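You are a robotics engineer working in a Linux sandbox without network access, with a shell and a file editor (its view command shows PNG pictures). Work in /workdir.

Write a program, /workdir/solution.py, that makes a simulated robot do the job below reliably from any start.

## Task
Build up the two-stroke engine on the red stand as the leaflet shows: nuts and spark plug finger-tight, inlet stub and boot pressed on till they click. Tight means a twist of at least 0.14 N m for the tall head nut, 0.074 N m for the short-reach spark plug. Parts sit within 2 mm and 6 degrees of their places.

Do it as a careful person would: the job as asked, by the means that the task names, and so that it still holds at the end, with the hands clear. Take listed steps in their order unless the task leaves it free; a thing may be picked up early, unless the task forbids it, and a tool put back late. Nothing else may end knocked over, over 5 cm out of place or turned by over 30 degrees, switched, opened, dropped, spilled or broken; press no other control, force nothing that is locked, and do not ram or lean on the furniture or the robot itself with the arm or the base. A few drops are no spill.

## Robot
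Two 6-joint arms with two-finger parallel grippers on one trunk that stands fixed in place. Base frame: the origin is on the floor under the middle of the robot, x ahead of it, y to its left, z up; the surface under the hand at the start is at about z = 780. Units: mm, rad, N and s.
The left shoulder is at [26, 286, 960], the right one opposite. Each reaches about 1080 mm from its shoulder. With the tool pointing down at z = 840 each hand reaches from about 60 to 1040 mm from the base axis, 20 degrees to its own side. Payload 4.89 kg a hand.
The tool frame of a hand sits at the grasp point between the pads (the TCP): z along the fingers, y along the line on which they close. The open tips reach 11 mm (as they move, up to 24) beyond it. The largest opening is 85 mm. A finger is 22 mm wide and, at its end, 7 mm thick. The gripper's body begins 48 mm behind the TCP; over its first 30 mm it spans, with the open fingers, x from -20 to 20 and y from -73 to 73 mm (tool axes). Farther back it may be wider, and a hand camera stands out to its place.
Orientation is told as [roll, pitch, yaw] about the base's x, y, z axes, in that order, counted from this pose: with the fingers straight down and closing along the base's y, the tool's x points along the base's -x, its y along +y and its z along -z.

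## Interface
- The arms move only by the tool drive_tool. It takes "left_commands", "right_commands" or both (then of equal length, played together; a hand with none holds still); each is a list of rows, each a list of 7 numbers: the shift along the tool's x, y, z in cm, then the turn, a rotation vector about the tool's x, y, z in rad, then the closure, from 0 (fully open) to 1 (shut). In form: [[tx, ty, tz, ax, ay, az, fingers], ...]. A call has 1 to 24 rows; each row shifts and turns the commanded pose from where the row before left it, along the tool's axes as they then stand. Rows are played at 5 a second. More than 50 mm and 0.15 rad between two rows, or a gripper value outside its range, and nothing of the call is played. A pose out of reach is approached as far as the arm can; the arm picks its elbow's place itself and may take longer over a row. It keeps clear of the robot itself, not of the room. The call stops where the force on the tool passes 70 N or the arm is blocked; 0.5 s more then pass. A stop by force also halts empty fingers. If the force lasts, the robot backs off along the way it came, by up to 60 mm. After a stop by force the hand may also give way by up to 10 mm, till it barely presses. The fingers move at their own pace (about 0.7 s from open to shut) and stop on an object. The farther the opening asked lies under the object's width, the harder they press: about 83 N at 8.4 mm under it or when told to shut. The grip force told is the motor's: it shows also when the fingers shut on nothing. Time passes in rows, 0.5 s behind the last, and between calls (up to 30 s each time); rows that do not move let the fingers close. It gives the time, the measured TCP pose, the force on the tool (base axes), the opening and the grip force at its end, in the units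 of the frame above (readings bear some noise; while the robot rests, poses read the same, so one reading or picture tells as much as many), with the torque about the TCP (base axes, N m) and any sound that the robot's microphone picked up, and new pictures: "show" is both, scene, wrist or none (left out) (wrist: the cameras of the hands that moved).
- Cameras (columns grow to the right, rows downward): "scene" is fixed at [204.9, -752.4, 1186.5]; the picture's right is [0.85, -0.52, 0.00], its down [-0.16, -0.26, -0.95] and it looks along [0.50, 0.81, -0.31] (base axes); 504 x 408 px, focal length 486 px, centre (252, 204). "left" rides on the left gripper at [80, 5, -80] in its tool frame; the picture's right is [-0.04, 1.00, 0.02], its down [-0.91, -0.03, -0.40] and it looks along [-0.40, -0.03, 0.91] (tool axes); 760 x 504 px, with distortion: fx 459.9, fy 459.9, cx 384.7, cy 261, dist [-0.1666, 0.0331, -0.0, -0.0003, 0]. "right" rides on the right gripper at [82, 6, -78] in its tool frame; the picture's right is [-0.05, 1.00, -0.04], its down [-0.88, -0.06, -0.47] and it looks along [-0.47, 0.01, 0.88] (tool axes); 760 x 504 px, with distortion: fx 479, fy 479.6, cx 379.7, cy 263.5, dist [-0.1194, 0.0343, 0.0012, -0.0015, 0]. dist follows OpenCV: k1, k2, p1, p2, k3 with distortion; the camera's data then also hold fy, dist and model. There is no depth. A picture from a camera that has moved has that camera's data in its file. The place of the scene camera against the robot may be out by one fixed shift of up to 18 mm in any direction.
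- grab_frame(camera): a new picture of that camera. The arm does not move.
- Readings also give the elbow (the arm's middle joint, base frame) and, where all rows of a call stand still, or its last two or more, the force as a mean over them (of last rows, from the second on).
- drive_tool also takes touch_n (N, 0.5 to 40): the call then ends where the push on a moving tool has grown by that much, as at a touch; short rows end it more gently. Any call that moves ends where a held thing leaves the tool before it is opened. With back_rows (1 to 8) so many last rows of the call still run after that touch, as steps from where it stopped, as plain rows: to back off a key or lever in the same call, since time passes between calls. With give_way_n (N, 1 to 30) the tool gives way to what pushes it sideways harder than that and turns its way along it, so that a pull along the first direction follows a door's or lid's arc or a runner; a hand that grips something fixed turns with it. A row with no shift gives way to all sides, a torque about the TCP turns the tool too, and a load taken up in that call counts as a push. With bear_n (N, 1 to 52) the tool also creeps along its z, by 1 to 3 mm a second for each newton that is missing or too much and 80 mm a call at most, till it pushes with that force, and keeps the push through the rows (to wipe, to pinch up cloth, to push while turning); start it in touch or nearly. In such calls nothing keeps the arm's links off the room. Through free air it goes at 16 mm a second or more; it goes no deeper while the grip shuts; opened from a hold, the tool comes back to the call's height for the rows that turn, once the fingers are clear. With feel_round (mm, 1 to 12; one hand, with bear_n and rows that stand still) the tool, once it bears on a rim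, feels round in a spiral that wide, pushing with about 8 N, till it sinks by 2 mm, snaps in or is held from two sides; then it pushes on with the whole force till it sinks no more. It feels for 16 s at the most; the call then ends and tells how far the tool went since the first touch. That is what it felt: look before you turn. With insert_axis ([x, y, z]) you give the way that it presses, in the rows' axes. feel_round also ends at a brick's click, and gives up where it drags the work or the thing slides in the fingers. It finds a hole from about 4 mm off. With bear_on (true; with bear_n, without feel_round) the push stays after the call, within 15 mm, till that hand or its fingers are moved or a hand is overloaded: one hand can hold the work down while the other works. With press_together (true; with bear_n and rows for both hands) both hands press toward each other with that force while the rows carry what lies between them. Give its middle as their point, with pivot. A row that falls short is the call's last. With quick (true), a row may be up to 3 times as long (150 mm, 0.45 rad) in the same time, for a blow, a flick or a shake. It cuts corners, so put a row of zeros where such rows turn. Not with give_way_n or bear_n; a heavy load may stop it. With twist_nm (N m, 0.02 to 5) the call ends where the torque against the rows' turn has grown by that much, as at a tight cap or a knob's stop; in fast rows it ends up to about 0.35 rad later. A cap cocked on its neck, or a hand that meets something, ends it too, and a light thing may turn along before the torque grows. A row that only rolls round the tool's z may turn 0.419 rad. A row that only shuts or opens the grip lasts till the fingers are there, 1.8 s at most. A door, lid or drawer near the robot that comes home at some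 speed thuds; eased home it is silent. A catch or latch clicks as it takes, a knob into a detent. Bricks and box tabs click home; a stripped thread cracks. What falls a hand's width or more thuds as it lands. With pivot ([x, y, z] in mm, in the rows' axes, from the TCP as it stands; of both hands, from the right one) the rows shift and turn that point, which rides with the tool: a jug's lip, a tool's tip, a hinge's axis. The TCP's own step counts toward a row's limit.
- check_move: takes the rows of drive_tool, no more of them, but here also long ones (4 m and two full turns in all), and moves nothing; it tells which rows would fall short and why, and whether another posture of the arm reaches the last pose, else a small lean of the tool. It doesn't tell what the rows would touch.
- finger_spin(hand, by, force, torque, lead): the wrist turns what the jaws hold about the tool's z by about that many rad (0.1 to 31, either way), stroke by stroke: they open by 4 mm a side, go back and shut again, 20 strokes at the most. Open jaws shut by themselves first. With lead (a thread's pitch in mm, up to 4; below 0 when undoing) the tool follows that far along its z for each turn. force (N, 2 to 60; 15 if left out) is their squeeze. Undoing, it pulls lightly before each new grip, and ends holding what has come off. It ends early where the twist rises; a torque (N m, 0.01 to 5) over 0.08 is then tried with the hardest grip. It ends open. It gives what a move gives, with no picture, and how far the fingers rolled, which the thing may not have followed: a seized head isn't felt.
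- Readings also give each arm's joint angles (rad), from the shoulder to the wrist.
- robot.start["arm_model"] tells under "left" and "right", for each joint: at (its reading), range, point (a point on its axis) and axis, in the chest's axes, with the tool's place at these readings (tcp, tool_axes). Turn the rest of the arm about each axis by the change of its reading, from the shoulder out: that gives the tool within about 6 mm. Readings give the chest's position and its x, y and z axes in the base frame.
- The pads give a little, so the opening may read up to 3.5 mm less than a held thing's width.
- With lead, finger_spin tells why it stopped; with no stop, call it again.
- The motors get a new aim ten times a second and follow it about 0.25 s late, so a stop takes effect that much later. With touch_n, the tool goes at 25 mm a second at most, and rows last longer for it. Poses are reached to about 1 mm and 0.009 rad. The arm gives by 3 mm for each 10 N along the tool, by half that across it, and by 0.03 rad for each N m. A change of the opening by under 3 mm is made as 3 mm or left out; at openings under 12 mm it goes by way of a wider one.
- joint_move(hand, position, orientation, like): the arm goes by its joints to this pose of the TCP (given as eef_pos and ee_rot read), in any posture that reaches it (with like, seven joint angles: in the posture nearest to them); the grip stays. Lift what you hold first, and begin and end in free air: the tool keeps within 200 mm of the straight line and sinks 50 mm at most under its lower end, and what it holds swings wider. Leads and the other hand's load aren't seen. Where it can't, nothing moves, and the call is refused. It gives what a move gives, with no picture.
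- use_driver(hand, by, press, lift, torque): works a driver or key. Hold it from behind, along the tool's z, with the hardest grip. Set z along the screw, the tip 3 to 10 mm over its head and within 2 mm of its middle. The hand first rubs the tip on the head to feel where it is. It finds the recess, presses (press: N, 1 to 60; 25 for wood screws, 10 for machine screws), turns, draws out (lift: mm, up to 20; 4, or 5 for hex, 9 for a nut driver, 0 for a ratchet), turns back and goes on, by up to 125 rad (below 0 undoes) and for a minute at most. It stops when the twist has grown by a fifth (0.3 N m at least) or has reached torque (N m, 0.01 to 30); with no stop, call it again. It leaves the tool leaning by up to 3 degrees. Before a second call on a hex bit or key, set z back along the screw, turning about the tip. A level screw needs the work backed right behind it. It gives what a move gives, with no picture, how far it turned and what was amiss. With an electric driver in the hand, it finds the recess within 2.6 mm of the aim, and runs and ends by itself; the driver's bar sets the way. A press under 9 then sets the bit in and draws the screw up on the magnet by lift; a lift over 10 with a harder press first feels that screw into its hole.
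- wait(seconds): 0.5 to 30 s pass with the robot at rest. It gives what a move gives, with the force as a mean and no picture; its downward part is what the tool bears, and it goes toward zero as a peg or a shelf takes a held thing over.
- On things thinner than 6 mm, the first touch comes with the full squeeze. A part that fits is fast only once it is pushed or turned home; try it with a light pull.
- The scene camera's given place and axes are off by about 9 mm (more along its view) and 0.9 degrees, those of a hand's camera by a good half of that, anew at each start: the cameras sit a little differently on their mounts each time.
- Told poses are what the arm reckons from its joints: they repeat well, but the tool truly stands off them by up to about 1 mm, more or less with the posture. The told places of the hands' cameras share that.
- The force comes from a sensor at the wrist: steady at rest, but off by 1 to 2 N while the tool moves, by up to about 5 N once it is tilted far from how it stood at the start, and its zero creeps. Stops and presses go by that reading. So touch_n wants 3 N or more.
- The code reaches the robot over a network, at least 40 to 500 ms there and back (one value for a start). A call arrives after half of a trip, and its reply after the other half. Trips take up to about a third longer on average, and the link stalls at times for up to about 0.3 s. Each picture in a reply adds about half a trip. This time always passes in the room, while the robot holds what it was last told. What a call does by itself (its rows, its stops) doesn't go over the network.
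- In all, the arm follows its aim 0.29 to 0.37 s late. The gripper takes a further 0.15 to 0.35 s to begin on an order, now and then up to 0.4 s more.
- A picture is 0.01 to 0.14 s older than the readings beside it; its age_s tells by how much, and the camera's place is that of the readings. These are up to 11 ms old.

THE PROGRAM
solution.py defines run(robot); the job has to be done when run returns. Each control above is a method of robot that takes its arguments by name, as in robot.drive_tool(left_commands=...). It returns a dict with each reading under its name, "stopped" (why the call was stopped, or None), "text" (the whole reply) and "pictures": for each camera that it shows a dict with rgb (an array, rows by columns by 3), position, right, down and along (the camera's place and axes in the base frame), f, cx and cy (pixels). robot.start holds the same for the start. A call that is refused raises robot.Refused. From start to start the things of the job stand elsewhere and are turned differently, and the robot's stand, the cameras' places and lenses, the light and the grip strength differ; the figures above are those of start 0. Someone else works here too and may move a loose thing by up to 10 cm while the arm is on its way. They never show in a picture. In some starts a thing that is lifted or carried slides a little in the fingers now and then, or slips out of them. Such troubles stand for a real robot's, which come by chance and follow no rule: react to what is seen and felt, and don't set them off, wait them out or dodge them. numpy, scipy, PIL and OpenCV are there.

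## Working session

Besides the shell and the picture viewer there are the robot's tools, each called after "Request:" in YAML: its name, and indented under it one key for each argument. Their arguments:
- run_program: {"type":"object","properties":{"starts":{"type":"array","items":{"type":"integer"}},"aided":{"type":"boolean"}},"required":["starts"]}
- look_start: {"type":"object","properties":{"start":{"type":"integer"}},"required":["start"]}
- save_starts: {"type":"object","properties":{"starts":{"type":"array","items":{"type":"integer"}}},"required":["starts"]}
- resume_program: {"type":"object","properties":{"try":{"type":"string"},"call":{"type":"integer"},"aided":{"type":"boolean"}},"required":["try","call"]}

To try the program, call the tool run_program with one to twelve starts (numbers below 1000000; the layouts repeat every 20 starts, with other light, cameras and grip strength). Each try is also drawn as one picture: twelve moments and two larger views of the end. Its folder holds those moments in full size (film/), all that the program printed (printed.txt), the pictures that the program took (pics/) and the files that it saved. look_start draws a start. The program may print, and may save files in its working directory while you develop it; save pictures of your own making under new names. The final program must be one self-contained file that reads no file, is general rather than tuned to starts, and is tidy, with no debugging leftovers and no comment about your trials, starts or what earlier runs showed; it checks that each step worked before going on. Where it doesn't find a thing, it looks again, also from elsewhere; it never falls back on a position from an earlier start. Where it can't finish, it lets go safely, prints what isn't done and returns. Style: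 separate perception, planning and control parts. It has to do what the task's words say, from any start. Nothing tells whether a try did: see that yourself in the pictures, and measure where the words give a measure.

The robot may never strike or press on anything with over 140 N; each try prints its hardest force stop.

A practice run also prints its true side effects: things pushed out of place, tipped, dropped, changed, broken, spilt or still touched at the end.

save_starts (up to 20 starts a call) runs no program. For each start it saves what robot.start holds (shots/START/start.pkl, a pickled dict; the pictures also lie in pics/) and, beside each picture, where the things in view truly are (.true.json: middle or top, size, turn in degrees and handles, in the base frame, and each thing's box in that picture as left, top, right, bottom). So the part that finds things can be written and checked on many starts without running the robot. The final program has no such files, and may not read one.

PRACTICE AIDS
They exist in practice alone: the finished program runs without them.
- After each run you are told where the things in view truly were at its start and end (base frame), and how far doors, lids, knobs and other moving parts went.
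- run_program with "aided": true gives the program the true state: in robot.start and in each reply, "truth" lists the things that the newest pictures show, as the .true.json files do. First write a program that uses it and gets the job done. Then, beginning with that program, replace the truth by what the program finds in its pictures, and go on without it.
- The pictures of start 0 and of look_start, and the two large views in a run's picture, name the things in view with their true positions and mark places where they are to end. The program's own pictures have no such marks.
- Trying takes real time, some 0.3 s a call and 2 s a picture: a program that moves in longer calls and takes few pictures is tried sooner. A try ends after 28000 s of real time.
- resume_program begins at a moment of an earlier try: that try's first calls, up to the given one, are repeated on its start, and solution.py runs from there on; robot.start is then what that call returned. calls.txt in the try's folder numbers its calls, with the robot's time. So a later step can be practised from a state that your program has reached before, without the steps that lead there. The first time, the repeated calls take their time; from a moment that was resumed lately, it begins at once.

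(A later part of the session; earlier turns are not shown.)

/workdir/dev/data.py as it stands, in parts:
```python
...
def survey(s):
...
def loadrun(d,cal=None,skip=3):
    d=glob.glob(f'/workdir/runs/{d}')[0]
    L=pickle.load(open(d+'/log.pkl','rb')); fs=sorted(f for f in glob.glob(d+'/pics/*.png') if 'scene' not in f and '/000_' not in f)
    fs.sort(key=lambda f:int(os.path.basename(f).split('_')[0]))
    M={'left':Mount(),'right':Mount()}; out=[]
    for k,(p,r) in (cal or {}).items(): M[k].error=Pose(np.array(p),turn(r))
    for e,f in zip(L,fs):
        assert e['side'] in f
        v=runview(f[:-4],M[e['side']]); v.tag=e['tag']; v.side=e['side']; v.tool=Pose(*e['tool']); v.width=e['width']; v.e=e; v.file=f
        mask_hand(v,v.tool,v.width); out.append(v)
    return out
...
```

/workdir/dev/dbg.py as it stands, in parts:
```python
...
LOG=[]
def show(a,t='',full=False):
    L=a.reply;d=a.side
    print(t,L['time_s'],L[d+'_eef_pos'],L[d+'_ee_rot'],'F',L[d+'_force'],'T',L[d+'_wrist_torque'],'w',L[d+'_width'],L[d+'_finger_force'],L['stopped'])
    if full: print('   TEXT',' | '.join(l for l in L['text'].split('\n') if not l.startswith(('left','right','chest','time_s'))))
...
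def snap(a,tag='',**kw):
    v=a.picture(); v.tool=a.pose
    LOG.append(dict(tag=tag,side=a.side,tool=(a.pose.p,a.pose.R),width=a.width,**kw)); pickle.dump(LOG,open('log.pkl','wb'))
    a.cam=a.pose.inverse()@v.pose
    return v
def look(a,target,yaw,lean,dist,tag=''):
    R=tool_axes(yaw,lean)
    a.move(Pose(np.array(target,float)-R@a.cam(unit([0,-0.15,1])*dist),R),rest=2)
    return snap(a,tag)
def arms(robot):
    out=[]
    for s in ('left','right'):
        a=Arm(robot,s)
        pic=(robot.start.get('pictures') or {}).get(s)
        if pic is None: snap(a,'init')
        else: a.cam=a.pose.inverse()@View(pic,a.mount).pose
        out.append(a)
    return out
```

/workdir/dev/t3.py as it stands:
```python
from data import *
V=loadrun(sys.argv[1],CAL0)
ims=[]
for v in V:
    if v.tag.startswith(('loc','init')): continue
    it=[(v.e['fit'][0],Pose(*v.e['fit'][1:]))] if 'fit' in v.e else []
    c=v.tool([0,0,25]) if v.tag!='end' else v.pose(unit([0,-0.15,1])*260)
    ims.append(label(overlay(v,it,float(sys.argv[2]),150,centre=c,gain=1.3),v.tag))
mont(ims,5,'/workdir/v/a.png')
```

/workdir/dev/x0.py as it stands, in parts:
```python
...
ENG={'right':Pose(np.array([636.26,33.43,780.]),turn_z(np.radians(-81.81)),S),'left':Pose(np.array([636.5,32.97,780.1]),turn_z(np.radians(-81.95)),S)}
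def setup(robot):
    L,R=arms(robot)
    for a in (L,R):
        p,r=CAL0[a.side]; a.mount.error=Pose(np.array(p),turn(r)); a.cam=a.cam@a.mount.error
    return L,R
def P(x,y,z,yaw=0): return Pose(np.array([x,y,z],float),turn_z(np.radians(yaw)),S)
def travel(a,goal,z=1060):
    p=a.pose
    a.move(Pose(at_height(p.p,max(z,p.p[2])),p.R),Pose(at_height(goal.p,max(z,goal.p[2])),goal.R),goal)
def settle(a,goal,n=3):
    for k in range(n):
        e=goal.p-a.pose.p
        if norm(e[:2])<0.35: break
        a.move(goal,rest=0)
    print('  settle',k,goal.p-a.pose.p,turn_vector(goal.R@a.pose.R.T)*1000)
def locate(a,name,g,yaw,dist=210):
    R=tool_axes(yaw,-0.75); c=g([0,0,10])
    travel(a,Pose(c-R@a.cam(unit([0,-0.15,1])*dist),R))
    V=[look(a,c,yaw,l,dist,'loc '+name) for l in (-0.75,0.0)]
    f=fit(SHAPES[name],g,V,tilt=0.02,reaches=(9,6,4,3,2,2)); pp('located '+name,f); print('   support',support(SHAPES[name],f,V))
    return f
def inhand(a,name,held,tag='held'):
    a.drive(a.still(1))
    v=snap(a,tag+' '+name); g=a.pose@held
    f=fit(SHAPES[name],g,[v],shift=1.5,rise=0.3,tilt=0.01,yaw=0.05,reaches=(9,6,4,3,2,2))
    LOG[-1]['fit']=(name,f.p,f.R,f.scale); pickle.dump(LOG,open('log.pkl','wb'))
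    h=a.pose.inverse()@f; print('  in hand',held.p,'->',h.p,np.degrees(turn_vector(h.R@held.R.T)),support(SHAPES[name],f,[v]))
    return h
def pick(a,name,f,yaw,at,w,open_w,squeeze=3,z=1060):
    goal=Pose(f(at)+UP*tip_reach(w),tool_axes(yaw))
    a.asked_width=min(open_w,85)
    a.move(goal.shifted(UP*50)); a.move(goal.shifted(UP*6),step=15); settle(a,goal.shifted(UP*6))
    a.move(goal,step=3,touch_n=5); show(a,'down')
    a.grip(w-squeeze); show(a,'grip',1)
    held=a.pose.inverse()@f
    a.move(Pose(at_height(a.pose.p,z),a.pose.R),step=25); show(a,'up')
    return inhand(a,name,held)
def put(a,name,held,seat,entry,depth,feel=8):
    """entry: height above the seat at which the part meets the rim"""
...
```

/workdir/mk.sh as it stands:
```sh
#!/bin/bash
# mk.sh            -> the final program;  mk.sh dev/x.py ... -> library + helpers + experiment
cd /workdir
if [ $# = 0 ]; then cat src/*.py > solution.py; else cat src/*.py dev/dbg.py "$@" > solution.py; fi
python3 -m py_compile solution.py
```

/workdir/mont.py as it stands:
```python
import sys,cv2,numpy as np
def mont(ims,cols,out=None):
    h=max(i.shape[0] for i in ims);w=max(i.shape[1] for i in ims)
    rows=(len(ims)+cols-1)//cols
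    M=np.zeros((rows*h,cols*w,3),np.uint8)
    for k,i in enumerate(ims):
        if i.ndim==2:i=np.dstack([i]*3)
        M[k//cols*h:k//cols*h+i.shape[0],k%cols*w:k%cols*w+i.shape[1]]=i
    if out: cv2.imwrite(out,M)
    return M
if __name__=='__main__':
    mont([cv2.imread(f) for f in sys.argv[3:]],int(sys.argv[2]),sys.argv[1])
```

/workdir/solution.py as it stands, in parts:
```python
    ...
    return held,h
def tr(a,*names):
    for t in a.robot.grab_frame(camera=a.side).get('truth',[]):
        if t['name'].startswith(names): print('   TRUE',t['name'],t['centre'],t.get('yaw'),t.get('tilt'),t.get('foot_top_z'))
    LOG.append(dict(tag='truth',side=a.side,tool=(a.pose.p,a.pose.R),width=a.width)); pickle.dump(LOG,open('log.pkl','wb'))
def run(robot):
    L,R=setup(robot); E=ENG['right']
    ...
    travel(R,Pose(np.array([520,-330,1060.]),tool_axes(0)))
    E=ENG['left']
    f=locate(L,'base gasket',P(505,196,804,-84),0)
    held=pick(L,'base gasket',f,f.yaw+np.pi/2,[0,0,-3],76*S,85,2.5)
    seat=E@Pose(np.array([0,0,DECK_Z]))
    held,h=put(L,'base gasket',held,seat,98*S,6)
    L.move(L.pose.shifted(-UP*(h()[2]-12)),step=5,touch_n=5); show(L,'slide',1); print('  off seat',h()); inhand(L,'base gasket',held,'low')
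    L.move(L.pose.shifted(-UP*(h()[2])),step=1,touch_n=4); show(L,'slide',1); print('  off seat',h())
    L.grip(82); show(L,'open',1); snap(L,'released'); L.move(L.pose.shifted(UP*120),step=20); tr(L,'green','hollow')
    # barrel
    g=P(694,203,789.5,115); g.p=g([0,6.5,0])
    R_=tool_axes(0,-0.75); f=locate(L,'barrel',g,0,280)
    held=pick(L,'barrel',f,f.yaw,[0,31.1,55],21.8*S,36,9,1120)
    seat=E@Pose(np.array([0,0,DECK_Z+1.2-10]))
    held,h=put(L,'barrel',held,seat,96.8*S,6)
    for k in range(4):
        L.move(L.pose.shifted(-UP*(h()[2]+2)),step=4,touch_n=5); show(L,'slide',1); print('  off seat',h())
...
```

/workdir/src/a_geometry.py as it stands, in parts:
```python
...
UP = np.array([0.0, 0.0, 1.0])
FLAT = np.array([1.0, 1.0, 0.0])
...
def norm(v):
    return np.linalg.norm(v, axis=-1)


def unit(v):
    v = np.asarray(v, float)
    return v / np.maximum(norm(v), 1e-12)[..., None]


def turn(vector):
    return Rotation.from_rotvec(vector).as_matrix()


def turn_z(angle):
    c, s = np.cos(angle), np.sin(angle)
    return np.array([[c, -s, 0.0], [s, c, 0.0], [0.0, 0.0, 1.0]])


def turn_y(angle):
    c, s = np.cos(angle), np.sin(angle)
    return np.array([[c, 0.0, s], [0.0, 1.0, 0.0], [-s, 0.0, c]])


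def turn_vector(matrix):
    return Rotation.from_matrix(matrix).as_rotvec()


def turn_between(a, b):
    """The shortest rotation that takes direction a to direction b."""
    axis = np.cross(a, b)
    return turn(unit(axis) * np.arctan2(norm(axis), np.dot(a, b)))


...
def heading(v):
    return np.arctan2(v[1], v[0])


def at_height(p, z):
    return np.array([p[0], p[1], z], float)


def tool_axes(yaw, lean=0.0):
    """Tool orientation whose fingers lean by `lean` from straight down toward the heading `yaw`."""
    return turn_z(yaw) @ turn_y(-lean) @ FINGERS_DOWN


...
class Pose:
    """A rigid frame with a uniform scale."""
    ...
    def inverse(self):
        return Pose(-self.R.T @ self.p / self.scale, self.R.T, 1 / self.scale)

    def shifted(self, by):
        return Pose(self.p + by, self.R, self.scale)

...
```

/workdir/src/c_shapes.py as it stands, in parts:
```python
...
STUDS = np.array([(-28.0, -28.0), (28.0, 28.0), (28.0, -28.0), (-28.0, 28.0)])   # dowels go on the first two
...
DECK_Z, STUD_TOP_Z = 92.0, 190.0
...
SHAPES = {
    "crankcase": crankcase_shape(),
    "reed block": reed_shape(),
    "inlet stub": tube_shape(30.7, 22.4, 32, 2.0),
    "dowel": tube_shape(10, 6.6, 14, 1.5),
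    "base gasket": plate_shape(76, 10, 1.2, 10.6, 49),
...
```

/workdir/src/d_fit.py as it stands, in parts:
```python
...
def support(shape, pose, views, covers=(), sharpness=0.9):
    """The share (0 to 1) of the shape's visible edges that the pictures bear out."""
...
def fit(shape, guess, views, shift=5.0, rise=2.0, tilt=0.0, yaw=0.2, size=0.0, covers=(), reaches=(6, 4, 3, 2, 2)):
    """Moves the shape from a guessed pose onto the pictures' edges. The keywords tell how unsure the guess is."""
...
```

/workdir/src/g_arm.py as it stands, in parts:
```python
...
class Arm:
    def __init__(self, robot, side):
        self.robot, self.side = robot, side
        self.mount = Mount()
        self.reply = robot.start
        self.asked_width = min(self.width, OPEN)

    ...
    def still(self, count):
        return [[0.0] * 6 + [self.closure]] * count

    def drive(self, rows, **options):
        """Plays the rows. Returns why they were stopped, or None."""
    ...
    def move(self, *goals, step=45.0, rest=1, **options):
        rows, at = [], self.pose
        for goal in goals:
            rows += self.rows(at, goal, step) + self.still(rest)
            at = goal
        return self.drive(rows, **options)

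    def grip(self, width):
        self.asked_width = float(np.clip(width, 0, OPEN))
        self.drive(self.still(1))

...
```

Request:
resume_program:
  try: "009_start0"
  call: 103
  aided: true

```text
start 0: the program ran to its end; ended at 369 s after 141 calls; force stops 0; side effects: none; picture: runs/010_start0/film.png
truly, at the start (base frame, mm): reed valve block middle [718.0, -296.0, 807.0], turned 49.0 degrees; green base gasket middle [505.0, 196.0, 805.0], turned -84.0 degrees; finned cylinder barrel middle [694.0, 203.0, 827.0], turned 115.0 degrees; copper head gasket middle [492.0, 323.0, 805.0], turned -73.0 degrees; cylinder head middle [610.0, 332.0, 812.0], turned -160.0 degrees; hollow dowel middle [523.0, -208.0, 795.0], turned -127.0 degrees; head washer middle [541.0, -138.0, 798.0], turned 108.0 degrees; hollow dowel middle [731.0, -113.0, 795.0], turned -176.0 degrees; head washer middle [544.0, -180.0, 798.0], turned 67.0 degrees; head washer middle [547.0, -222.0, 798.0], turned 98.0 degrees; head washer middle [549.0, -262.0, 798.0], turned 91.0 degrees; rubber inlet stub middle [614.0, -338.0, 795.0], turned 27.0 degrees; tall head nut middle [668.0, -314.0, 794.0], turned -6.0 degrees; tall head nut middle [607.0, -119.0, 795.0], turned -170.0 degrees; tall head nut middle [754.0, -249.0, 795.0], turned -152.0 degrees; tall head nut middle [665.0, -173.0, 795.0], turned -114.0 degrees
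truly, at the end (base frame, mm): reed valve block middle [647.0, -36.0, 851.0], turned 98.0 degrees; green base gasket middle [637.0, 34.0, 867.0], turned -82.0 degrees; finned cylinder barrel middle [681.0, 162.0, 827.0], turned 168.0 degrees; copper head gasket middle [637.0, 34.0, 885.0], turned -82.0 degrees; cylinder head middle [637.0, 34.0, 903.0], turned 98.0 degrees; head washer middle [538.0, -140.0, 798.0], turned 108.0 degrees; head washer middle [541.0, -182.0, 798.0], turned 68.0 degrees; head washer middle [545.0, -224.0, 798.0], turned 99.0 degrees; head washer middle [547.0, -264.0, 798.0], turned 91.0 degrees; rubber inlet stub middle [647.0, -36.0, 874.0], turned 35.0 degrees; tall head nut middle [665.0, -316.0, 794.0], turned -5.0 degrees; tall head nut middle [604.0, -121.0, 795.0], turned -169.0 degrees; tall head nut middle [751.0, -250.0, 795.0], turned -152.0 degrees; tall head nut middle [662.0, -175.0, 795.0], turned -114.0 degrees; short-reach spark plug middle [553.0, -324.0, 798.0], turned 48.0 degrees; spark plug boot middle [693.0, -216.0, 798.0], turned 175.0 degrees
.72 804.89] yaw -73.65 tilt 0.25 s 0.9450
   support 0.7916460597596887
  settle 0 [-0.25  0.12 -0.03] [ 0.    0.   -2.71]
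down 301.6 [492.6, 322.7, 817.7] [0.0, 0.0, 0.288] F [-0.2, -0.1, 0.5] T [-0.01, -0.02, 0.0] w 85.3 0.0 None
grip 302.9 [492.6, 322.7, 817.8] [0.0, 0.0, 0.279] F [-0.2, 0.0, 0.5] T [-0.03, -0.03, 0.0] w 72.0 17.3 None
   TEXT 
up 305.9 [492.1, 322.4, 1059.8] [0.0, 0.0, 0.279] F [-0.6, -0.3, -0.8] T [0.03, -0.07, -0.04] w 72.0 17.7 None
  in hand [ 0.41  0.14 12.91] -> [ 0.63 -0.23 12.5 ] [ 0.48 -0.69 -0.06] 0.6915264737235141
  settle 2 [ 0.2  -0.38  0.25] [-2.33 -4.09  2.3 ]
  in hand [ 0.63 -0.23 12.5 ] -> [ 0.6  -0.12 12.15] [ 0.11 -0.26  0.07] 0.6154198351873269
touch 317.7 [637.1, 33.2, 966.5] [0.009, 0.012, 0.131] F [-0.4, -0.3, 0.3] T [0.03, -0.05, -0.02] w 72.0 17.5 None
   TEXT 
  off seat [-0.14  0.12 20.98]
slide 320.8 [637.5, 33.2, 945.1] [0.009, 0.012, 0.131] F [-0.4, -0.8, 0.3] T [0.1, -0.05, -0.02] w 72.0 17.0 None
   TEXT 
  off seat [ 0.26  0.12 -0.42]
open 322.1 [637.5, 33.2, 945.1] [0.009, 0.012, 0.14] F [-0.6, -0.3, 0.5] T [0.03, -0.06, -0.02] w 82.4 0.0 None
   TEXT 
   TRUE copper head gasket [637.0, 34.0, 885.0] -82.0 11 [877.0, 893.0]
located head [609.63 331.86 801.16] yaw 20.20 tilt 0.37 s 0.9450
   support 0.53222260859182
  settle 2 [-0.54  0.08 -0.19] [1.88 0.69 1.54]
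down 339.3 [598.9, 359.7, 837.5] [0.0, 0.0, 0.36] F [0.1, 0.0, 0.3] T [0.0, 0.02, -0.01] w 32.0 0.1 None
grip 340.8 [598.9, 359.7, 837.6] [-0.002, 0.001, 0.36] F [-0.2, -0.3, 0.1] T [0.04, -0.02, -0.02] w 21.6 73.3 None
   TEXT 
up 343.5 [599.2, 358.9, 1059.4] [0.0, 0.0, 0.36] F [-0.2, -0.8, -0.8] T [0.13, -0.01, -0.03] w 21.6 72.9 None
  in hand [ -0.27 -29.76  36.5 ] -> [ -0.82 -29.43  36.58] [-0.21 -0.18  0.49] 0.33619812007011024
  settle 2 [-0.49 -0.42 -0.1 ] [1.89 0.97 1.77]
  in hand [ -0.82 -29.43  36.58] -> [ -1.05 -29.25  36.1 ] [ 0.63 -0.77 -0.32] 0.3794274958409266
touch 356.4 [665.6, 38.2, 990.3] [-0.01, -0.007, -1.417] F [-0.7, -3.7, 0.3] T [-0.01, 0.08, -0.04] w 21.6 73.5 None
   TEXT 
  off seat [ 0.04 -0.59 20.37]
slide 359.7 [665.6, 38.0, 967.4] [-0.009, -0.005, -1.417] F [-2.4, -3.3, 0.4] T [0.01, -0.06, -0.09] w 21.6 73.3 None
   TEXT 
  off seat [ 0.06 -0.71 -2.56]
open 361.1 [666.1, 38.9, 967.3] [-0.009, -0.005, -1.408] F [-0.4, -0.6, 0.8] T [0.07, -0.05, -0.03] w 28.9 0.0 None
   TEXT 
   TRUE copper head gasket [637.0, 34.0, 885.0] -82.0 10 [878.0, 892.0]
   TRUE cylinder head [637.0, 34.0, 903.0] 98.0 0 [891.0, 914.0]
```

```bash
cd /workdir && sed -i "s/,L\['stopped'\])$/,(L['stopped'] or '')[:75])/; s/if full: print('   TEXT',' | '.join(l for l in L\['text'\].split('\\\\n') if not l.startswith(('left','right','chest','time_s'))))/x=' | '.join(l for l in L['text'].split('\\\\n') if not l.startswith(('left','right','chest','time_s','stopped in row')))\n    if x: print('   TEXT',x)/" dev/dbg.py && sed -n 6,11p dev/dbg.py && head -72 runs/010_start0/printed.txt | grep -v "TEXT $" | grep -v "TEXT stopped in" | sed 's/the force on the tool changed.*//' | cut -c1-330; cd dev; python3 t3.py 010_start0 0.7
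```

```text
def show(a,t='',full=False):
    L=a.reply;d=a.side
    print(t,L['time_s'],L[d+'_eef_pos'],L[d+'_ee_rot'],'F',L[d+'_force'],'T',L[d+'_wrist_torque'],'w',L[d+'_width'],L[d+'_finger_force'],(L['stopped'] or '')[:75])
    x=' | '.join(l for l in L['text'].split('\n') if not l.startswith(('left','right','chest','time_s','stopped in row')))
    if x: print('   TEXT',x)
def pp(t,p): print(t,p.p,'yaw %.2f tilt %.2f s %.4f'%(np.degrees(p.yaw),np.degrees(p.tilt),p.scale))
w7 151.3 [602.2, 17.7, 1027.0] [0.0, -0.199, 0.201] F [-0.3, 0.6, 0.1] T [-0.09, -0.05, 0.01] w 6.0 0.1 None
  settle 0 [-0.03  0.04  0.46] [-0.42  2.97  0.  ]
near 158.5 [596.0, 54.1, 906.1] [0.0, -0.403, 0.14] F [-0.8, 0.4, 0.8] T [-0.05, -0.07, 0.03] w 6.0 0.0 None
touch 161.2 [596.1, 54.5, 899.9] [0.007, -0.397, 0.136] F [-0.4, 1.7, 1.4] T [-0.08, -0.01, 0.01] w 6.5 0.5 stopped in row 10 (right hand): 
bear 163.1 [596.6, 54.6, 899.6] [0.007, -0.397, 0.136] F [-4.4, -0.2, 6.4] T [-0.09, -0.01, 0.0] w 6.5 0.3 None
bear 165.0 [597.8, 54.8, 898.1] [0.007, -0.397, 0.136] F [-12.2, -2.3, 15.9] T [-0.16, 0.05, -0.03] w 7.5 6.2 None
   TRUE hollow dowel [607.0, 56.0, 870.0] 155.0 2 [863.0, 877.0]
   TRUE hollow dowel [667.0, 11.0, 869.0] 156.0 0 [862.0, 875.0]
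  settle 2 [ 0.35  0.22 -0.14] [-3.23 -3.48  5.56]
near 178.7 [675.7, 12.3, 906.9] [-0.005, 0.396, 0.145] F [-0.6, -0.4, 0.7] T [0.07, -0.08, -0.04] w 6.0 0.1 None
touch 181.8 [676.4, 12.3, 898.0] [-0.003, 0.396, 0.136] F [-0.3, 0.0, 1.0] T [0.06, -0.06, -0.03] w 6.0 0.0 stopped in row 12 (right hand): 
bear 183.7 [676.2, 12.1, 897.7] [-0.002, 0.393, 0.136] F [2.0, 0.3, 8.3] T [0.1, -0.06, -0.05] w 6.0 0.0 None
bear 185.6 [676.0, 12.3, 897.5] [0.004, 0.391, 0.136] F [7.3, 2.0, 17.8] T [0.14, -0.16, -0.07] w 6.8 1.0 None
   TRUE hollow dowel [607.0, 56.0, 870.0] 155.0 2 [863.0, 877.0]
   TRUE hollow dowel [667.0, 11.0, 869.0] 156.0 0 [862.0, 875.0]
located base gasket [505.01 195.29 804.63] yaw -84.57 tilt 0.26 s 0.9450
   support 0.7630388255254987
  settle 2 [-0.01 -0.71  0.32] [4.6  4.45 0.73]
down 206.6 [504.1, 194.7, 817.8] [0.007, -0.002, 0.094] F [-0.1, -0.6, 0.6] T [0.07, 0.0, 0.0] w 85.3 0.0 None
grip 207.9 [504.8, 195.6, 817.4] [0.007, -0.002, 0.094] F [-0.1, -0.6, 0.0] T [0.01, 0.04, -0.01] w 71.5 18.2 None
up 210.8 [504.5, 195.7, 1060.8] [0.007, -0.002, 0.094] F [-0.6, 0.2, -0.4] T [-0.06, -0.09, -0.03] w 69.9 3.8 None
  in hand [-0.15 -0.41 12.76] -> [-1.65 -0.4  12.7 ] [0.03 0.05 0.02] 0.22760168651758816
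  settle 2 [-0.37  0.24  0.13] [ 2.92 -0.07  6.21]
  in hand [-1.65 -0.4  12.7 ] -> [-1.54 -0.11 12.71] [-0.05 -0.07  0.14] 0.19234900132212038
touch 222.0 [634.7, 32.7, 966.3] [0.004, -0.007, 0.134] F [-0.5, -0.4, 0.5] T [0.03, -0.09, -0.02] w 69.9 3.8 None
  off seat [-0.18 -0.11 86.56]
slide 225.9 [635.5, 33.5, 891.6] [0.004, -0.007, 0.136] F [-0.2, 0.1, 0.7] T [-0.03, -0.03, 0.0] w 69.9 3.6 None
  off seat [ 0.62  0.7  11.86]
  in hand [-1.54 -0.11 12.71] -> [-1.92 -0.15 12.62] [ 0.07  0.05 -1.09] 0.21067101284256917
slide 229.6 [636.1, 33.5, 883.3] [0.004, -0.005, 0.134] F [0.4, 0.0, 1.1] T [-0.06, -0.03, -0.07] w 69.9 3.8 stopped in row 11 (left hand): 
  off seat [1.19 0.69 3.55]
open 231.0 [636.1, 33.5, 883.3] [0.004, -0.005, 0.134] F [-0.5, 0.1, 0.5] T [-0.02, -0.08, -0.01] w 82.7 0.0 None
   TRUE green base gasket [637.0, 34.0, 867.0] -82.0 0 [867.0, 868.0]
   TRUE hollow dowel [607.0, 56.0, 870.0] 155.0 2 [863.0, 877.0]
   TRUE hollow dowel [667.0, 11.0, 869.0] 156.0 0 [862.0, 875.0]
located barrel [688.08 199.22 790.23] yaw 114.39 tilt 0.67 s 0.9450
   support 0.8075578518268792
  settle 2 [0.02 0.54 0.12] [ 0.83 -1.82 -0.59]
down 248.8 [661.9, 188.1, 867.3] [-0.002, 0.003, 1.991] F [-0.5, -0.2, 0.1] T [0.01, -0.06, -0.02] w 35.9 0.0 None
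grip 250.4 [661.6, 187.3, 867.6] [-0.002, 0.005, 1.991] F [0.6, -1.1, 1.3] T [-0.02, -0.04, -0.04] w 23.1 82.5 None
up 253.5 [660.6, 187.7, 1119.0] [0.0, 0.003, 1.991] F [0.3, -0.6, -2.8] T [0.05, 0.1, -0.03] w 23.1 82.7 None
  in hand [ -0.47 -28.88  77.43] -> [ -1.32 -28.76  77.68] [ 0.59 -0.41  0.93] 0.649062428783551
  settle 2 [   0.6  -108.34  -54.98] [  19.02    7.7  2018.7 ]
  in hand [ -1.32 -28.76  77.68] -> [ -1.13 -29.81  77.7 ] [0.78 0.23 0.5 ] 0.6988246725396012
touch 265.0 [663.9, 146.5, 1077.6] [0.016, 0.002, 2.845] F [0.3, -0.1, -1.8] T [-0.08, 0.07, -0.02] w 23.1 82.8 None
  off seat [ 34.82 141.13 140.7 ]
feel 277.7 [664.4, 145.3, 997.2] [0.016, 0.002, 2.845] F [0.0, -0.4, -1.5] T [-0.02, 0.02, -0.03] w 23.1 82.7 None
  off seat [ 35.32 139.93  60.3 ]
slide 281.8 [664.3, 145.6, 935.1] [0.016, 0.002, 2.845] F [-0.3, -0.4, -1.7] T [0.0, -0.01, -0.02] w 23.1 82.4 None
  off seat [ 35.22 140.23  -1.8 ]
open 283.2 [664.3, 145.6, 935.3] [0.016, 0.002, 2.845] F [-0.2, -0.8, 0.7] T [0.11, -0.02, -0.02] w 30.4 0.0 None
   TRUE green base gasket [637.0, 34.0, 867.0] -82.0 0 [867.0, 868.0]
   TRUE finned cylinder barrel [681.0, 162.0, 827.0] 168.0 0 [790.0, 864.0]
   TRUE hollow dowel [607.0, 56.0, 870.0] 155.0 2 [863.0, 877.0]
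   TRUE hollow dowel [667.0, 11.0, 869.0] 156.0 0 [862.0, 875.0]
located head gasket [492.16 322.72 804.89] yaw -73.65 tilt 0.25 s 0.9450Traceback (most recent call last):
  File "/workdir/dev/t3.py", line 2, in <module>
    V=loadrun(sys.argv[1],CAL0)
  File "/workdir/dev/data.py", line 56, in loadrun
    assert e['side'] in f
           ^^^^^^^^^^^^^^
AssertionError
```

View /workdir/v/a.png

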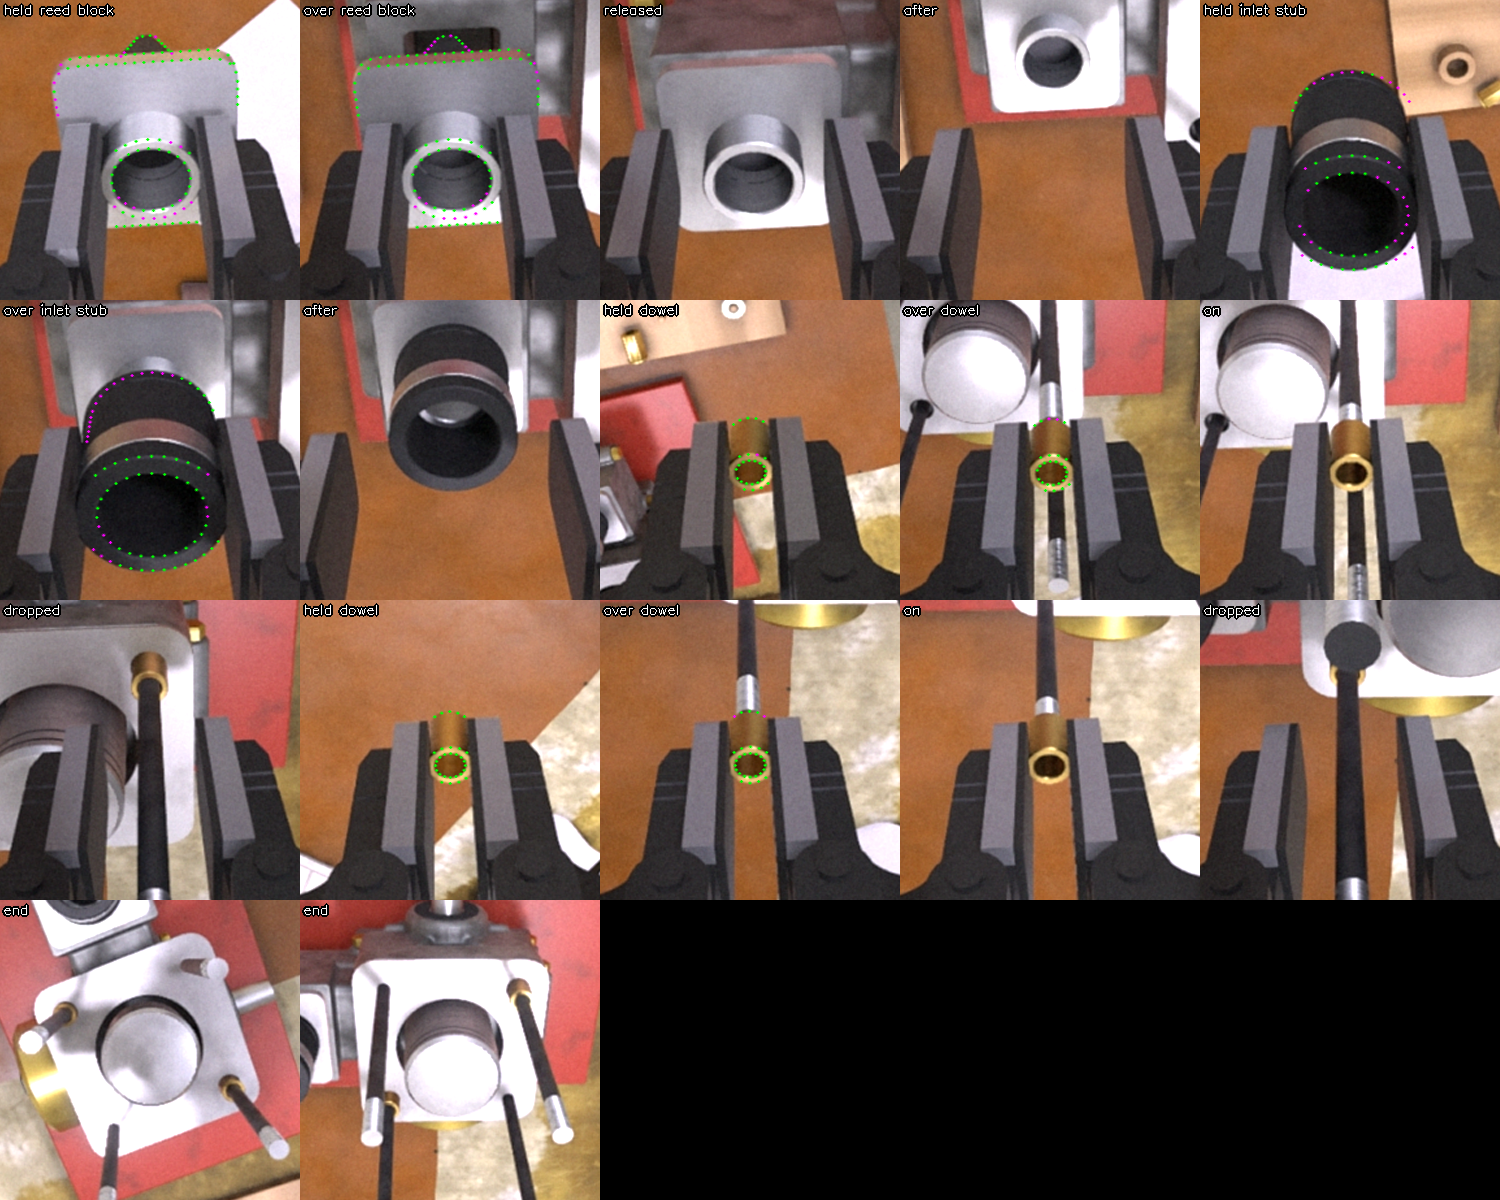

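```bash
cd /workdir && ls runs/010_start0/pics | grep png | tr '\n' ' '; head -3 runs/010_start0/calls.txt; tail -1 runs/010_start0/calls.txt; sed -i 's/    for e,f in zip(L,fs):/    for e,f in zip(L,fs[-len(L):]):/' dev/data.py; cd dev; python3 t3.py 010_start0 0.65
```

```text
126_right.png 127_left.png 132_right.png 138_right.png 145_right.png 151_right.png 155_left.png 158_left.png 169_left.png 176_left.png 181_left.png 184_left.png 186_left.png 190_left.png 192_left.png 203_left.png 212_left.png 217_left.png 220_left.png 225_left.png 227_left.png 234_left.png 242_left.png 246_left.png 248_left.png 252_left.png 254_left.png 265_left.png 272_left.png 275_left.png 279_left.png 281_left.png 283_left.png 1 2.1 s drive_tool
2 4.8 s drive_tool
3 6.0 s drive_tool
244 369.2 s grab_frame
```

View /workdir/v/a.png

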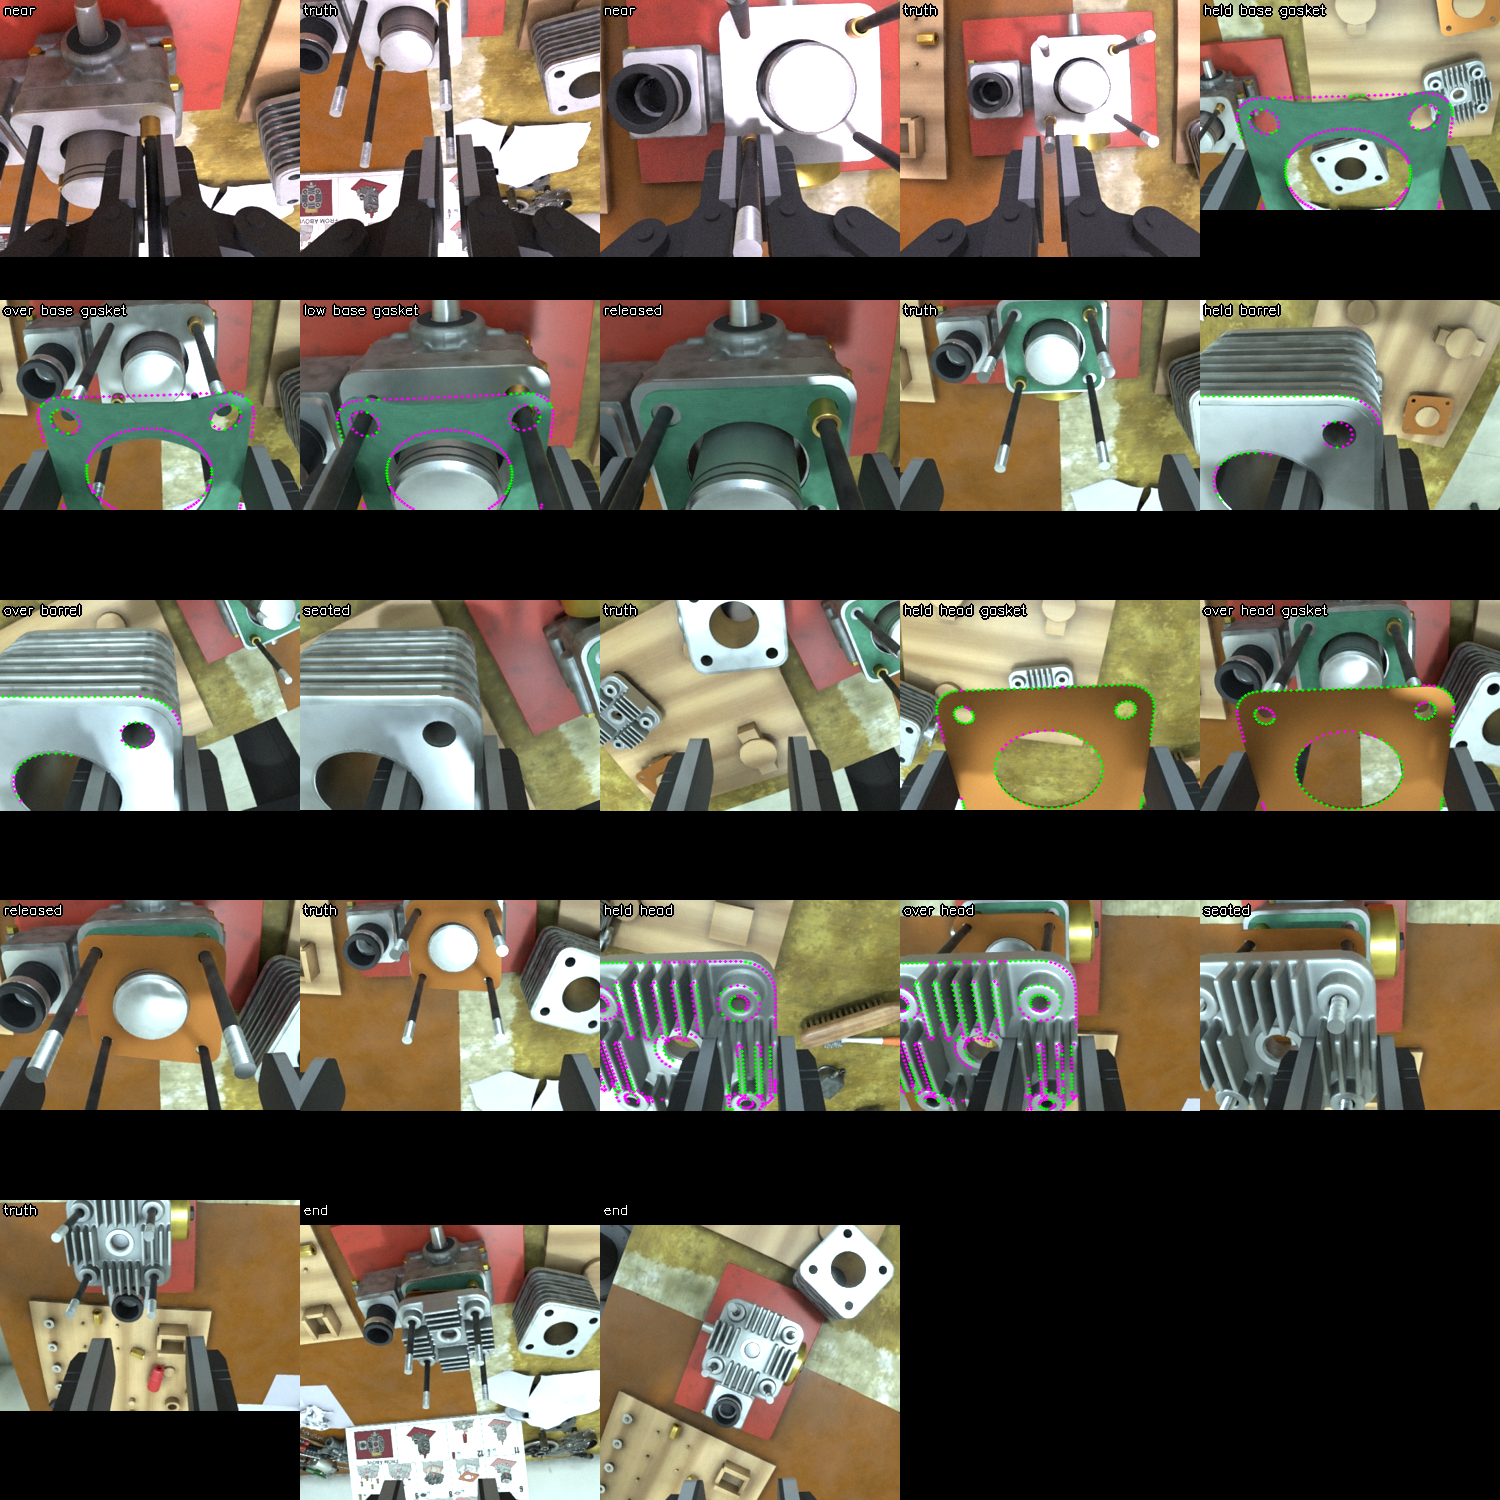

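```bash
cd /workdir
cat > src/f_plan.py <<'E'
# =====================================================================================
# Planning: what an arm can reach
# =====================================================================================

class Linkage:
    """The arm's geometry, for the posture with the elbow up in which it starts."""

    def __init__(self, model, chest):
        points, axes = np.array(model["point"], float), np.array(model["axis"], float)
        self.base = points[0] + chest
        self.offset = (points[6] - points[0]) @ axes[1]
        self.hand = abs((np.array(model["tcp"]) - points[5]) @ axes[6])
        self.wrist = abs((points[6] - points[5]) @ axes[5])
        self.span = norm(points[3] - points[0]) + norm(points[4] - points[3])

    def neutral(self, p, axis):
        """The tool's axes with the last joint at zero, the normal of the arm's plane and the forearm's end."""
        centre = p - self.hand * axis
        out = (centre - self.base) * FLAT
        normal = turn_z(heading(out) - np.arcsin(np.clip(self.offset / norm(out), -1, 1)))[:, 1]
        x = unit(np.cross(normal, axis))
        return np.array([x, np.cross(axis, x), axis]).T, normal, centre + self.wrist * x - self.offset * normal

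    def roll(self, pose):
        return heading(self.neutral(pose.p, pose.axis)[0].T @ pose.R[:, 0])

    def reaches(self, pose):
        _, normal, forearm_end = self.neutral(pose.p, pose.axis)
        return (220 < norm(forearm_end - self.base) < self.span - 20 and abs(normal @ pose.axis) < 0.85
                and abs(self.roll(pose)) < 2.9)

    def between(self, start, goal, step):
        """Poses along a straight line on which the last joint turns within its range."""
        swing = turn_vector(turn_between(start.axis, goal.axis))
        first, last = self.roll(start), self.roll(goal)
        count = int(np.ceil(max(norm(goal.p - start.p) / step, np.hypot(norm(swing), last - first) / 0.12, 1)))
        poses = []
        for share in np.arange(1, count + 1) / count:
            p = start.p + share * (goal.p - start.p)
            axes = self.neutral(p, turn(share * swing) @ start.axis)[0]
            poses.append(Pose(p, axes @ turn_z(first + share * (last - first))))
        return poses


E
python3 - <<'E'
p='src/g_arm.py'; s=open(p).read()
s=s.replace('''        self.reply = robot.start
''','''        self.linkage = Linkage(robot.start["arm_model"][side], robot.start["chest position"])
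        self.reply = robot.start
''')
s=s.replace('''    def grip(self''','''    def swing(self, *goals, step=45.0):
        """Moves through free air, turning the hand the way that its last joint allows."""
        rows, at = [], self.pose
        for goal in goals:
            for pose in self.linkage.between(at, goal, step):
                rows += self.rows(at, pose, 49.0, 0.148)
                at = pose
            rows += self.still(1)
        return self.drive(rows)

    def grip(self''')
open(p,'w').write(s)
import pickle
st=pickle.load(open('shots/0/start.pkl','rb'))
p='dev/dbg.py'; s=open(p).read()
s=s.replace("def arms(robot):\n","MODEL=%r\ndef arms(robot):\n    robot.start.setdefault('arm_model',MODEL)\n"%st['arm_model'])
s+='''def tr(a,*names):
    for t in a.robot.grab_frame(camera=a.side).get('truth',[]):
        if t['name'].startswith(names): print('   TRUE',t['name'],t['centre'],t.get('yaw'),t.get('tilt'),t.get('foot_top_z'))
    LOG.append(dict(tag='truth',side=a.side,tool=(a.pose.p,a.pose.R),width=a.width)); pickle.dump(LOG,open('log.pkl','wb'))
'''
s=s.replace("a.move(Pose(np.array(target,float)-R@a.cam(unit([0,-0.15,1])*dist),R),rest=2)","a.swing(Pose(np.array(target,float)-R@a.cam(unit([0,-0.15,1])*dist),R))")
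open(p,'w').write(s)
p='dev/x0.py'; s=open(p).read()
s=s.replace("a.move(Pose(at_height(p.p,max(z,p.p[2])),p.R),","a.swing(Pose(at_height(p.p,max(z,p.p[2])),p.R),").replace("a.move(goal.shifted(UP*50));","a.swing(goal.shifted(UP*60));")
s=s.replace("    print('  settle',k,goal.p-a.pose.p,turn_vector(goal.R@a.pose.R.T)*1000)","    print('  settle',k,goal.p-a.pose.p,turn_vector(goal.R@a.pose.R.T)*1000); assert norm(goal.p-a.pose.p)<3, a.reply['text']")
open(p,'w').write(s)
E
cat > dev/t4.py <<'E'
from data import *
st=pickle.load(open('/workdir/shots/0/start.pkl','rb'))
V,T=survey(0)
for v in V[2:9]+V[-7:]:
    l=Linkage(st['arm_model'][v.side],st['chest position']); print(v.side,round(l.roll(v.tool),3),v.read[v.side+'_joint angles'][-1],l.reaches(v.tool))
print(vars(l))
E
(cd dev; python3 t4.py); grep -n " 23[0-9]\.[0-9] s" runs/010_start0/calls.txt
cat > dev/x2.py <<'E'
def run(robot):
    L,R=setup(robot); E=ENG['left']
    g=P(694,203,789.5,115); g.p=g([0,6.5,0])
    f=locate(L,'barrel',g,0,280)
    held=pick(L,'barrel',f,f.yaw,[0,31.1,55],24.4*S,36,9,1120)
    seat=E@Pose(np.array([0,0,DECK_Z+1.2-10]))
    held,h=put(L,'barrel',held,seat,96.8*S,6)
    for k in range(4):
        L.move(L.pose.shifted(-UP*(h()[2]+3)),step=4,touch_n=5); show(L,'slide',1); print('  off seat',h())
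        if h()[2]<1.5: break
        L.drive(L.still(3),bear_n=10,feel_round=3); show(L,'feel',1); print('  off seat',h())
    L.grip(30); show(L,'open',1); L.move(L.pose.shifted(UP*80),step=20); tr(L,'green','hollow','finn')
    f=locate(L,'head gasket',P(492,323,804,-73),0)
    held=pick(L,'head gasket',f,f.yaw+np.pi/2,[0,0,-3],76*S,85,2.5)
    seat=E@Pose(np.array([0,0,162.2]))
    held,h=put(L,'head gasket',held,seat,27.8*S,6)
    L.move(L.pose.shifted(-UP*(h()[2])),step=2,touch_n=4); show(L,'slide',1); print('  off seat',h())
    L.grip(82); L.move(L.pose.shifted(UP*80),step=20)
    f=locate(L,'head',P(610,332,800,20),0)
    held=pick(L,'head',f,f.yaw,[0,30.8,13],22.9*S,32,9)
    seat=E@Pose(np.array([0,0,163]))
    held,h=put(L,'head',held,seat,27*S,6)
    L.move(L.pose.shifted(-UP*(h()[2]+3)),step=2,touch_n=5); show(L,'slide',1); print('  off seat',h())
    L.grip(29); show(L,'open',1); L.move(L.pose.shifted(UP*80),step=20); tr(L,'copper','cyl')
    # left hand watches from the side
    look(L,E([0,0,190]),-1.5,0.75,250,'end')
    E=ENG['right']
    f=locate(R,'washer',P(538,-140,797),1.5)
    held=pick(R,'washer',f,1.5,[0,0,-2],15*S,24,3)
    seat=Pose(E([*STUDS[2],179]),turn_z(-1.0),S)
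    held,h=put(R,'washer',held,seat,11*S,4)
    R.grip(22); snap(R,'released'); R.move(R.pose.shifted(UP*60),step=20); tr(R,'head w')
    # nut
    c=np.array([662,-175,794.5]); travel(R,Pose(c+UP*200,tool_axes(0)))
    V=[look(R,c,0,l,190,'loc nut') for l in (-0.75,0.0)]
    sh=SHAPES['nut']; C=[]
    for a in np.arange(0,6.28,0.35):
        A=turn_z(a)@turn_y(np.radians(93)); g=Pose(c-A@[0,0,10*S],A,S)
        f=fit(sh,g,V,shift=2,rise=1,yaw=0.3); C.append((support(sh,f,V),f))
    C.sort(key=lambda c:-c[0])
    for s,f in C[:6]: print(round(s,2),f.p,f.axis)
    f=C[0][1]; A=tool_axes(heading(f.axis),-0.5); tip=f([0,0,13.5])
    goal=Pose(tip-A@[0,0,24.2],A); low=min(goal([[8,0,21.2],[-8,0,21.2]])[:,2])-3
    goal=goal.shifted(UP*(788.4+0.8-low)); print('goal',goal.p,'nut in tool',goal.inverse()(f([[0,0,0],[0,0,20]])))
    R.asked_width=22; R.swing(goal.shifted(UP*60)); R.move(goal.shifted(UP*8),step=15); settle(R,goal.shifted(UP*8)); R.move(goal,step=3,touch_n=5); show(R,'down'); snap(R,'open')
    R.grip(7); show(R,'grip'); held=R.pose.inverse()@f
    R.move(R.pose.shifted(UP*60),step=20); show(R,'up'); held=inhand(R,'nut',held)
    print('HELD',held.p.tolist(),turn_vector(held.R).tolist())
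E
./mk.sh dev/x0.py dev/x2.py
```

```text
right 0.157 0.157 True
right 1.61 1.609 True
right 0.193 0.192 False
right 0.097 0.096 True
right -1.378 -1.377 True
right -0.757 -0.757 True
right 0.599 0.6 True
left -0.053 0.054 True
left -1.477 1.477 True
left -0.079 0.08 False
left 1.392 -1.393 True
left 0.848 -0.848 True
left -0.501 0.501 True
left -0.397 0.398 True
{'base': array([ 60. , 420. , 960.1]), 'offset': np.float64(-134.01862), 'hand': np.float64(242.04172), 'wrist': np.float64(100.03587999999993), 'span': np.float64(817.0644068213069)}
153:153 231.0 s drive_tool
154:154 231.0 s grab_frame
155:155 233.2 s drive_tool
156:156 233.2 s grab_frame
157:157 235.9 s drive_tool
158:158 237.1 s drive_tool
159:159 237.1 s grab_frame
160:160 239.2 s drive_tool
161:161 239.3 s grab_frame
```

```bash
cd /workdir && sed -i 's/return (220 < norm/return (170 < norm/' src/f_plan.py && ./mk.sh dev/x0.py dev/x2.py
```

```text
(no output)
```

Request:
resume_program:
  try: "010_start0"
  call: 156
  aided: true

```text
start 0: the program ran to its end; ended at 445 s after 127 calls; force stops 0; side effects: te nut4 is still touched; picture: runs/011_start0/film.png
truly, at the start (base frame, mm): reed valve block middle [718.0, -296.0, 807.0], turned 49.0 degrees; green base gasket middle [505.0, 196.0, 805.0], turned -84.0 degrees; finned cylinder barrel middle [694.0, 203.0, 827.0], turned 115.0 degrees; copper head gasket middle [492.0, 323.0, 805.0], turned -73.0 degrees; cylinder head middle [610.0, 332.0, 812.0], turned -160.0 degrees; hollow dowel middle [523.0, -208.0, 795.0], turned -127.0 degrees; head washer middle [541.0, -138.0, 798.0], turned 108.0 degrees; hollow dowel middle [731.0, -113.0, 795.0], turned -176.0 degrees; head washer middle [544.0,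 -180.0, 798.0], turned 67.0 degrees; head washer middle [547.0, -222.0, 798.0], turned 98.0 degrees; head washer middle [549.0, -262.0, 798.0], turned 91.0 degrees; rubber inlet stub middle [614.0, -338.0, 795.0], turned 27.0 degrees; tall head nut middle [668.0, -314.0, 794.0], turned -6.0 degrees; tall head nut middle [607.0, -119.0, 795.0], turned -170.0 degrees; tall head nut middle [754.0, -249.0, 795.0], turned -152.0 degrees; tall head nut middle [665.0, -173.0, 795.0], turned -114.0 degrees
truly, at the end (base frame, mm): 
w 21.6 81.7 
  off seat [ 2.51  0.17 -1.47]
open 368.4 [668.2, 38.4, 966.0] [-0.009, -0.002, -1.447] F [-0.4, -0.4, 0.0] T [0.03, -0.06, -0.01] w 28.9 0.0 
   TRUE copper head gasket [640.0, 35.0, 931.0] -83.0 0 [930.0, 931.0]
   TRUE cylinder head [640.0, 35.0, 943.0] 97.0 0 [931.0, 954.0]
located washer [ 538.06 -140.28  796.03] yaw -0.00 tilt 0.00 s 0.9450
   support 0.8090849165498506
  settle 2 [-0.24  0.52  0.14] [-2.14 -1.85  4.  ]
down 390.3 [538.6, -139.9, 818.5] [0.0, -0.002, 1.496] F [-0.6, -0.2, 1.1] T [0.03, -0.08, 0.02] w 23.9 0.0 
grip 391.6 [538.6, -139.9, 818.5] [0.0, -0.002, 1.496] F [-0.6, -0.1, 0.7] T [0.01, -0.08, 0.02] w 13.5 16.3 
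up 394.5 [537.7, -140.0, 1059.4] [0.0, -0.002, 1.496] F [-0.8, -0.2, -0.4] T [0.04, -0.12, 0.01] w 13.5 15.5 
  in hand [ 0.46  0.51 22.47] -> [-0.26  0.02 22.45] [ 0.01  0.01 -0.  ] 0.5335067087162411
  settle 0 [ 0.18 -0.1   0.09] [1.89 0.86 2.01]
  in hand [-0.26  0.02 22.45] -> [ 0.17  0.29 22.45] [ 0.   -0.02 -0.  ] 0.5300792315750309
touch 404.2 [613.2, 3.4, 980.8] [-0.002, -0.002, 0.494] F [-0.8, -0.3, 1.4] T [0.04, -0.1, 0.04] w 13.5 15.3 stopped in row 6 (right hand): the force on the tool changed by as much as 
  off seat [-0.87  0.09  9.19]
feel 417.1 [613.1, 0.0, 975.5] [0.0, -0.005, 0.483] F [-1.5, -0.2, 1.3] T [-0.02, -0.1, 0.01] w 13.5 13.9 stopped in row 3 (right hand): it sank and bears again, or is held from two
   TEXT the right tool went since the first touch: [-0.4, -3.4, -5.2]
  off seat [-0.93 -3.24  3.89]
0.56 [ 670.32 -178.28  795.47] [-0.94  0.33 -0.05]
0.56 [ 670.3  -178.3   795.45] [-0.94  0.33 -0.05]
0.41 [ 653.2  -172.39  795.82] [ 0.95 -0.32 -0.05]
0.25 [ 671.21 -174.55  795.2 ] [-1.    0.08 -0.05]
0.25 [ 653.58 -169.67  795.3 ] [ 0.88 -0.48 -0.05]
0.17 [ 658.99 -182.07  794.59] [ 0.27  0.96 -0.05]
goal [ 647.32 -170.29  814.64] nut in tool [[12.17 -0.   28.49]
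 [-4.87 -0.   20.31]]
  settle 2 [ 0.32 -0.59  0.04] [ 1.99  0.37 -0.06]
down 440.7 [647.1, -169.6, 814.9] [0.002, 0.501, 2.808] F [-0.3, 0.0, 1.1] T [0.0, -0.02, 0.06] w 22.1 0.0 
grip 442.3 [647.1, -169.7, 814.8] [0.002, 0.501, 2.808] F [-0.1, 0.2, 1.2] T [-0.02, 0.01, 0.05] w 13.3 47.4 
up 443.8 [647.7, -170.1, 874.4] [0.002, 0.501, 2.808] F [-0.1, 0.5, 0.3] T [-0.07, -0.03, 0.0] w 13.3 47.8 
  in hand [12.42  0.45 28.84] -> [12.12 -0.12 28.73] [-0.06 -0.08  0.11] 0.45124918687369625
HELD [12.123960666546623, -0.1246920060961898, 28.729483179104363] [0.0031709315652118973, -2.0208991512926007, 0.0014525067432813797]
```

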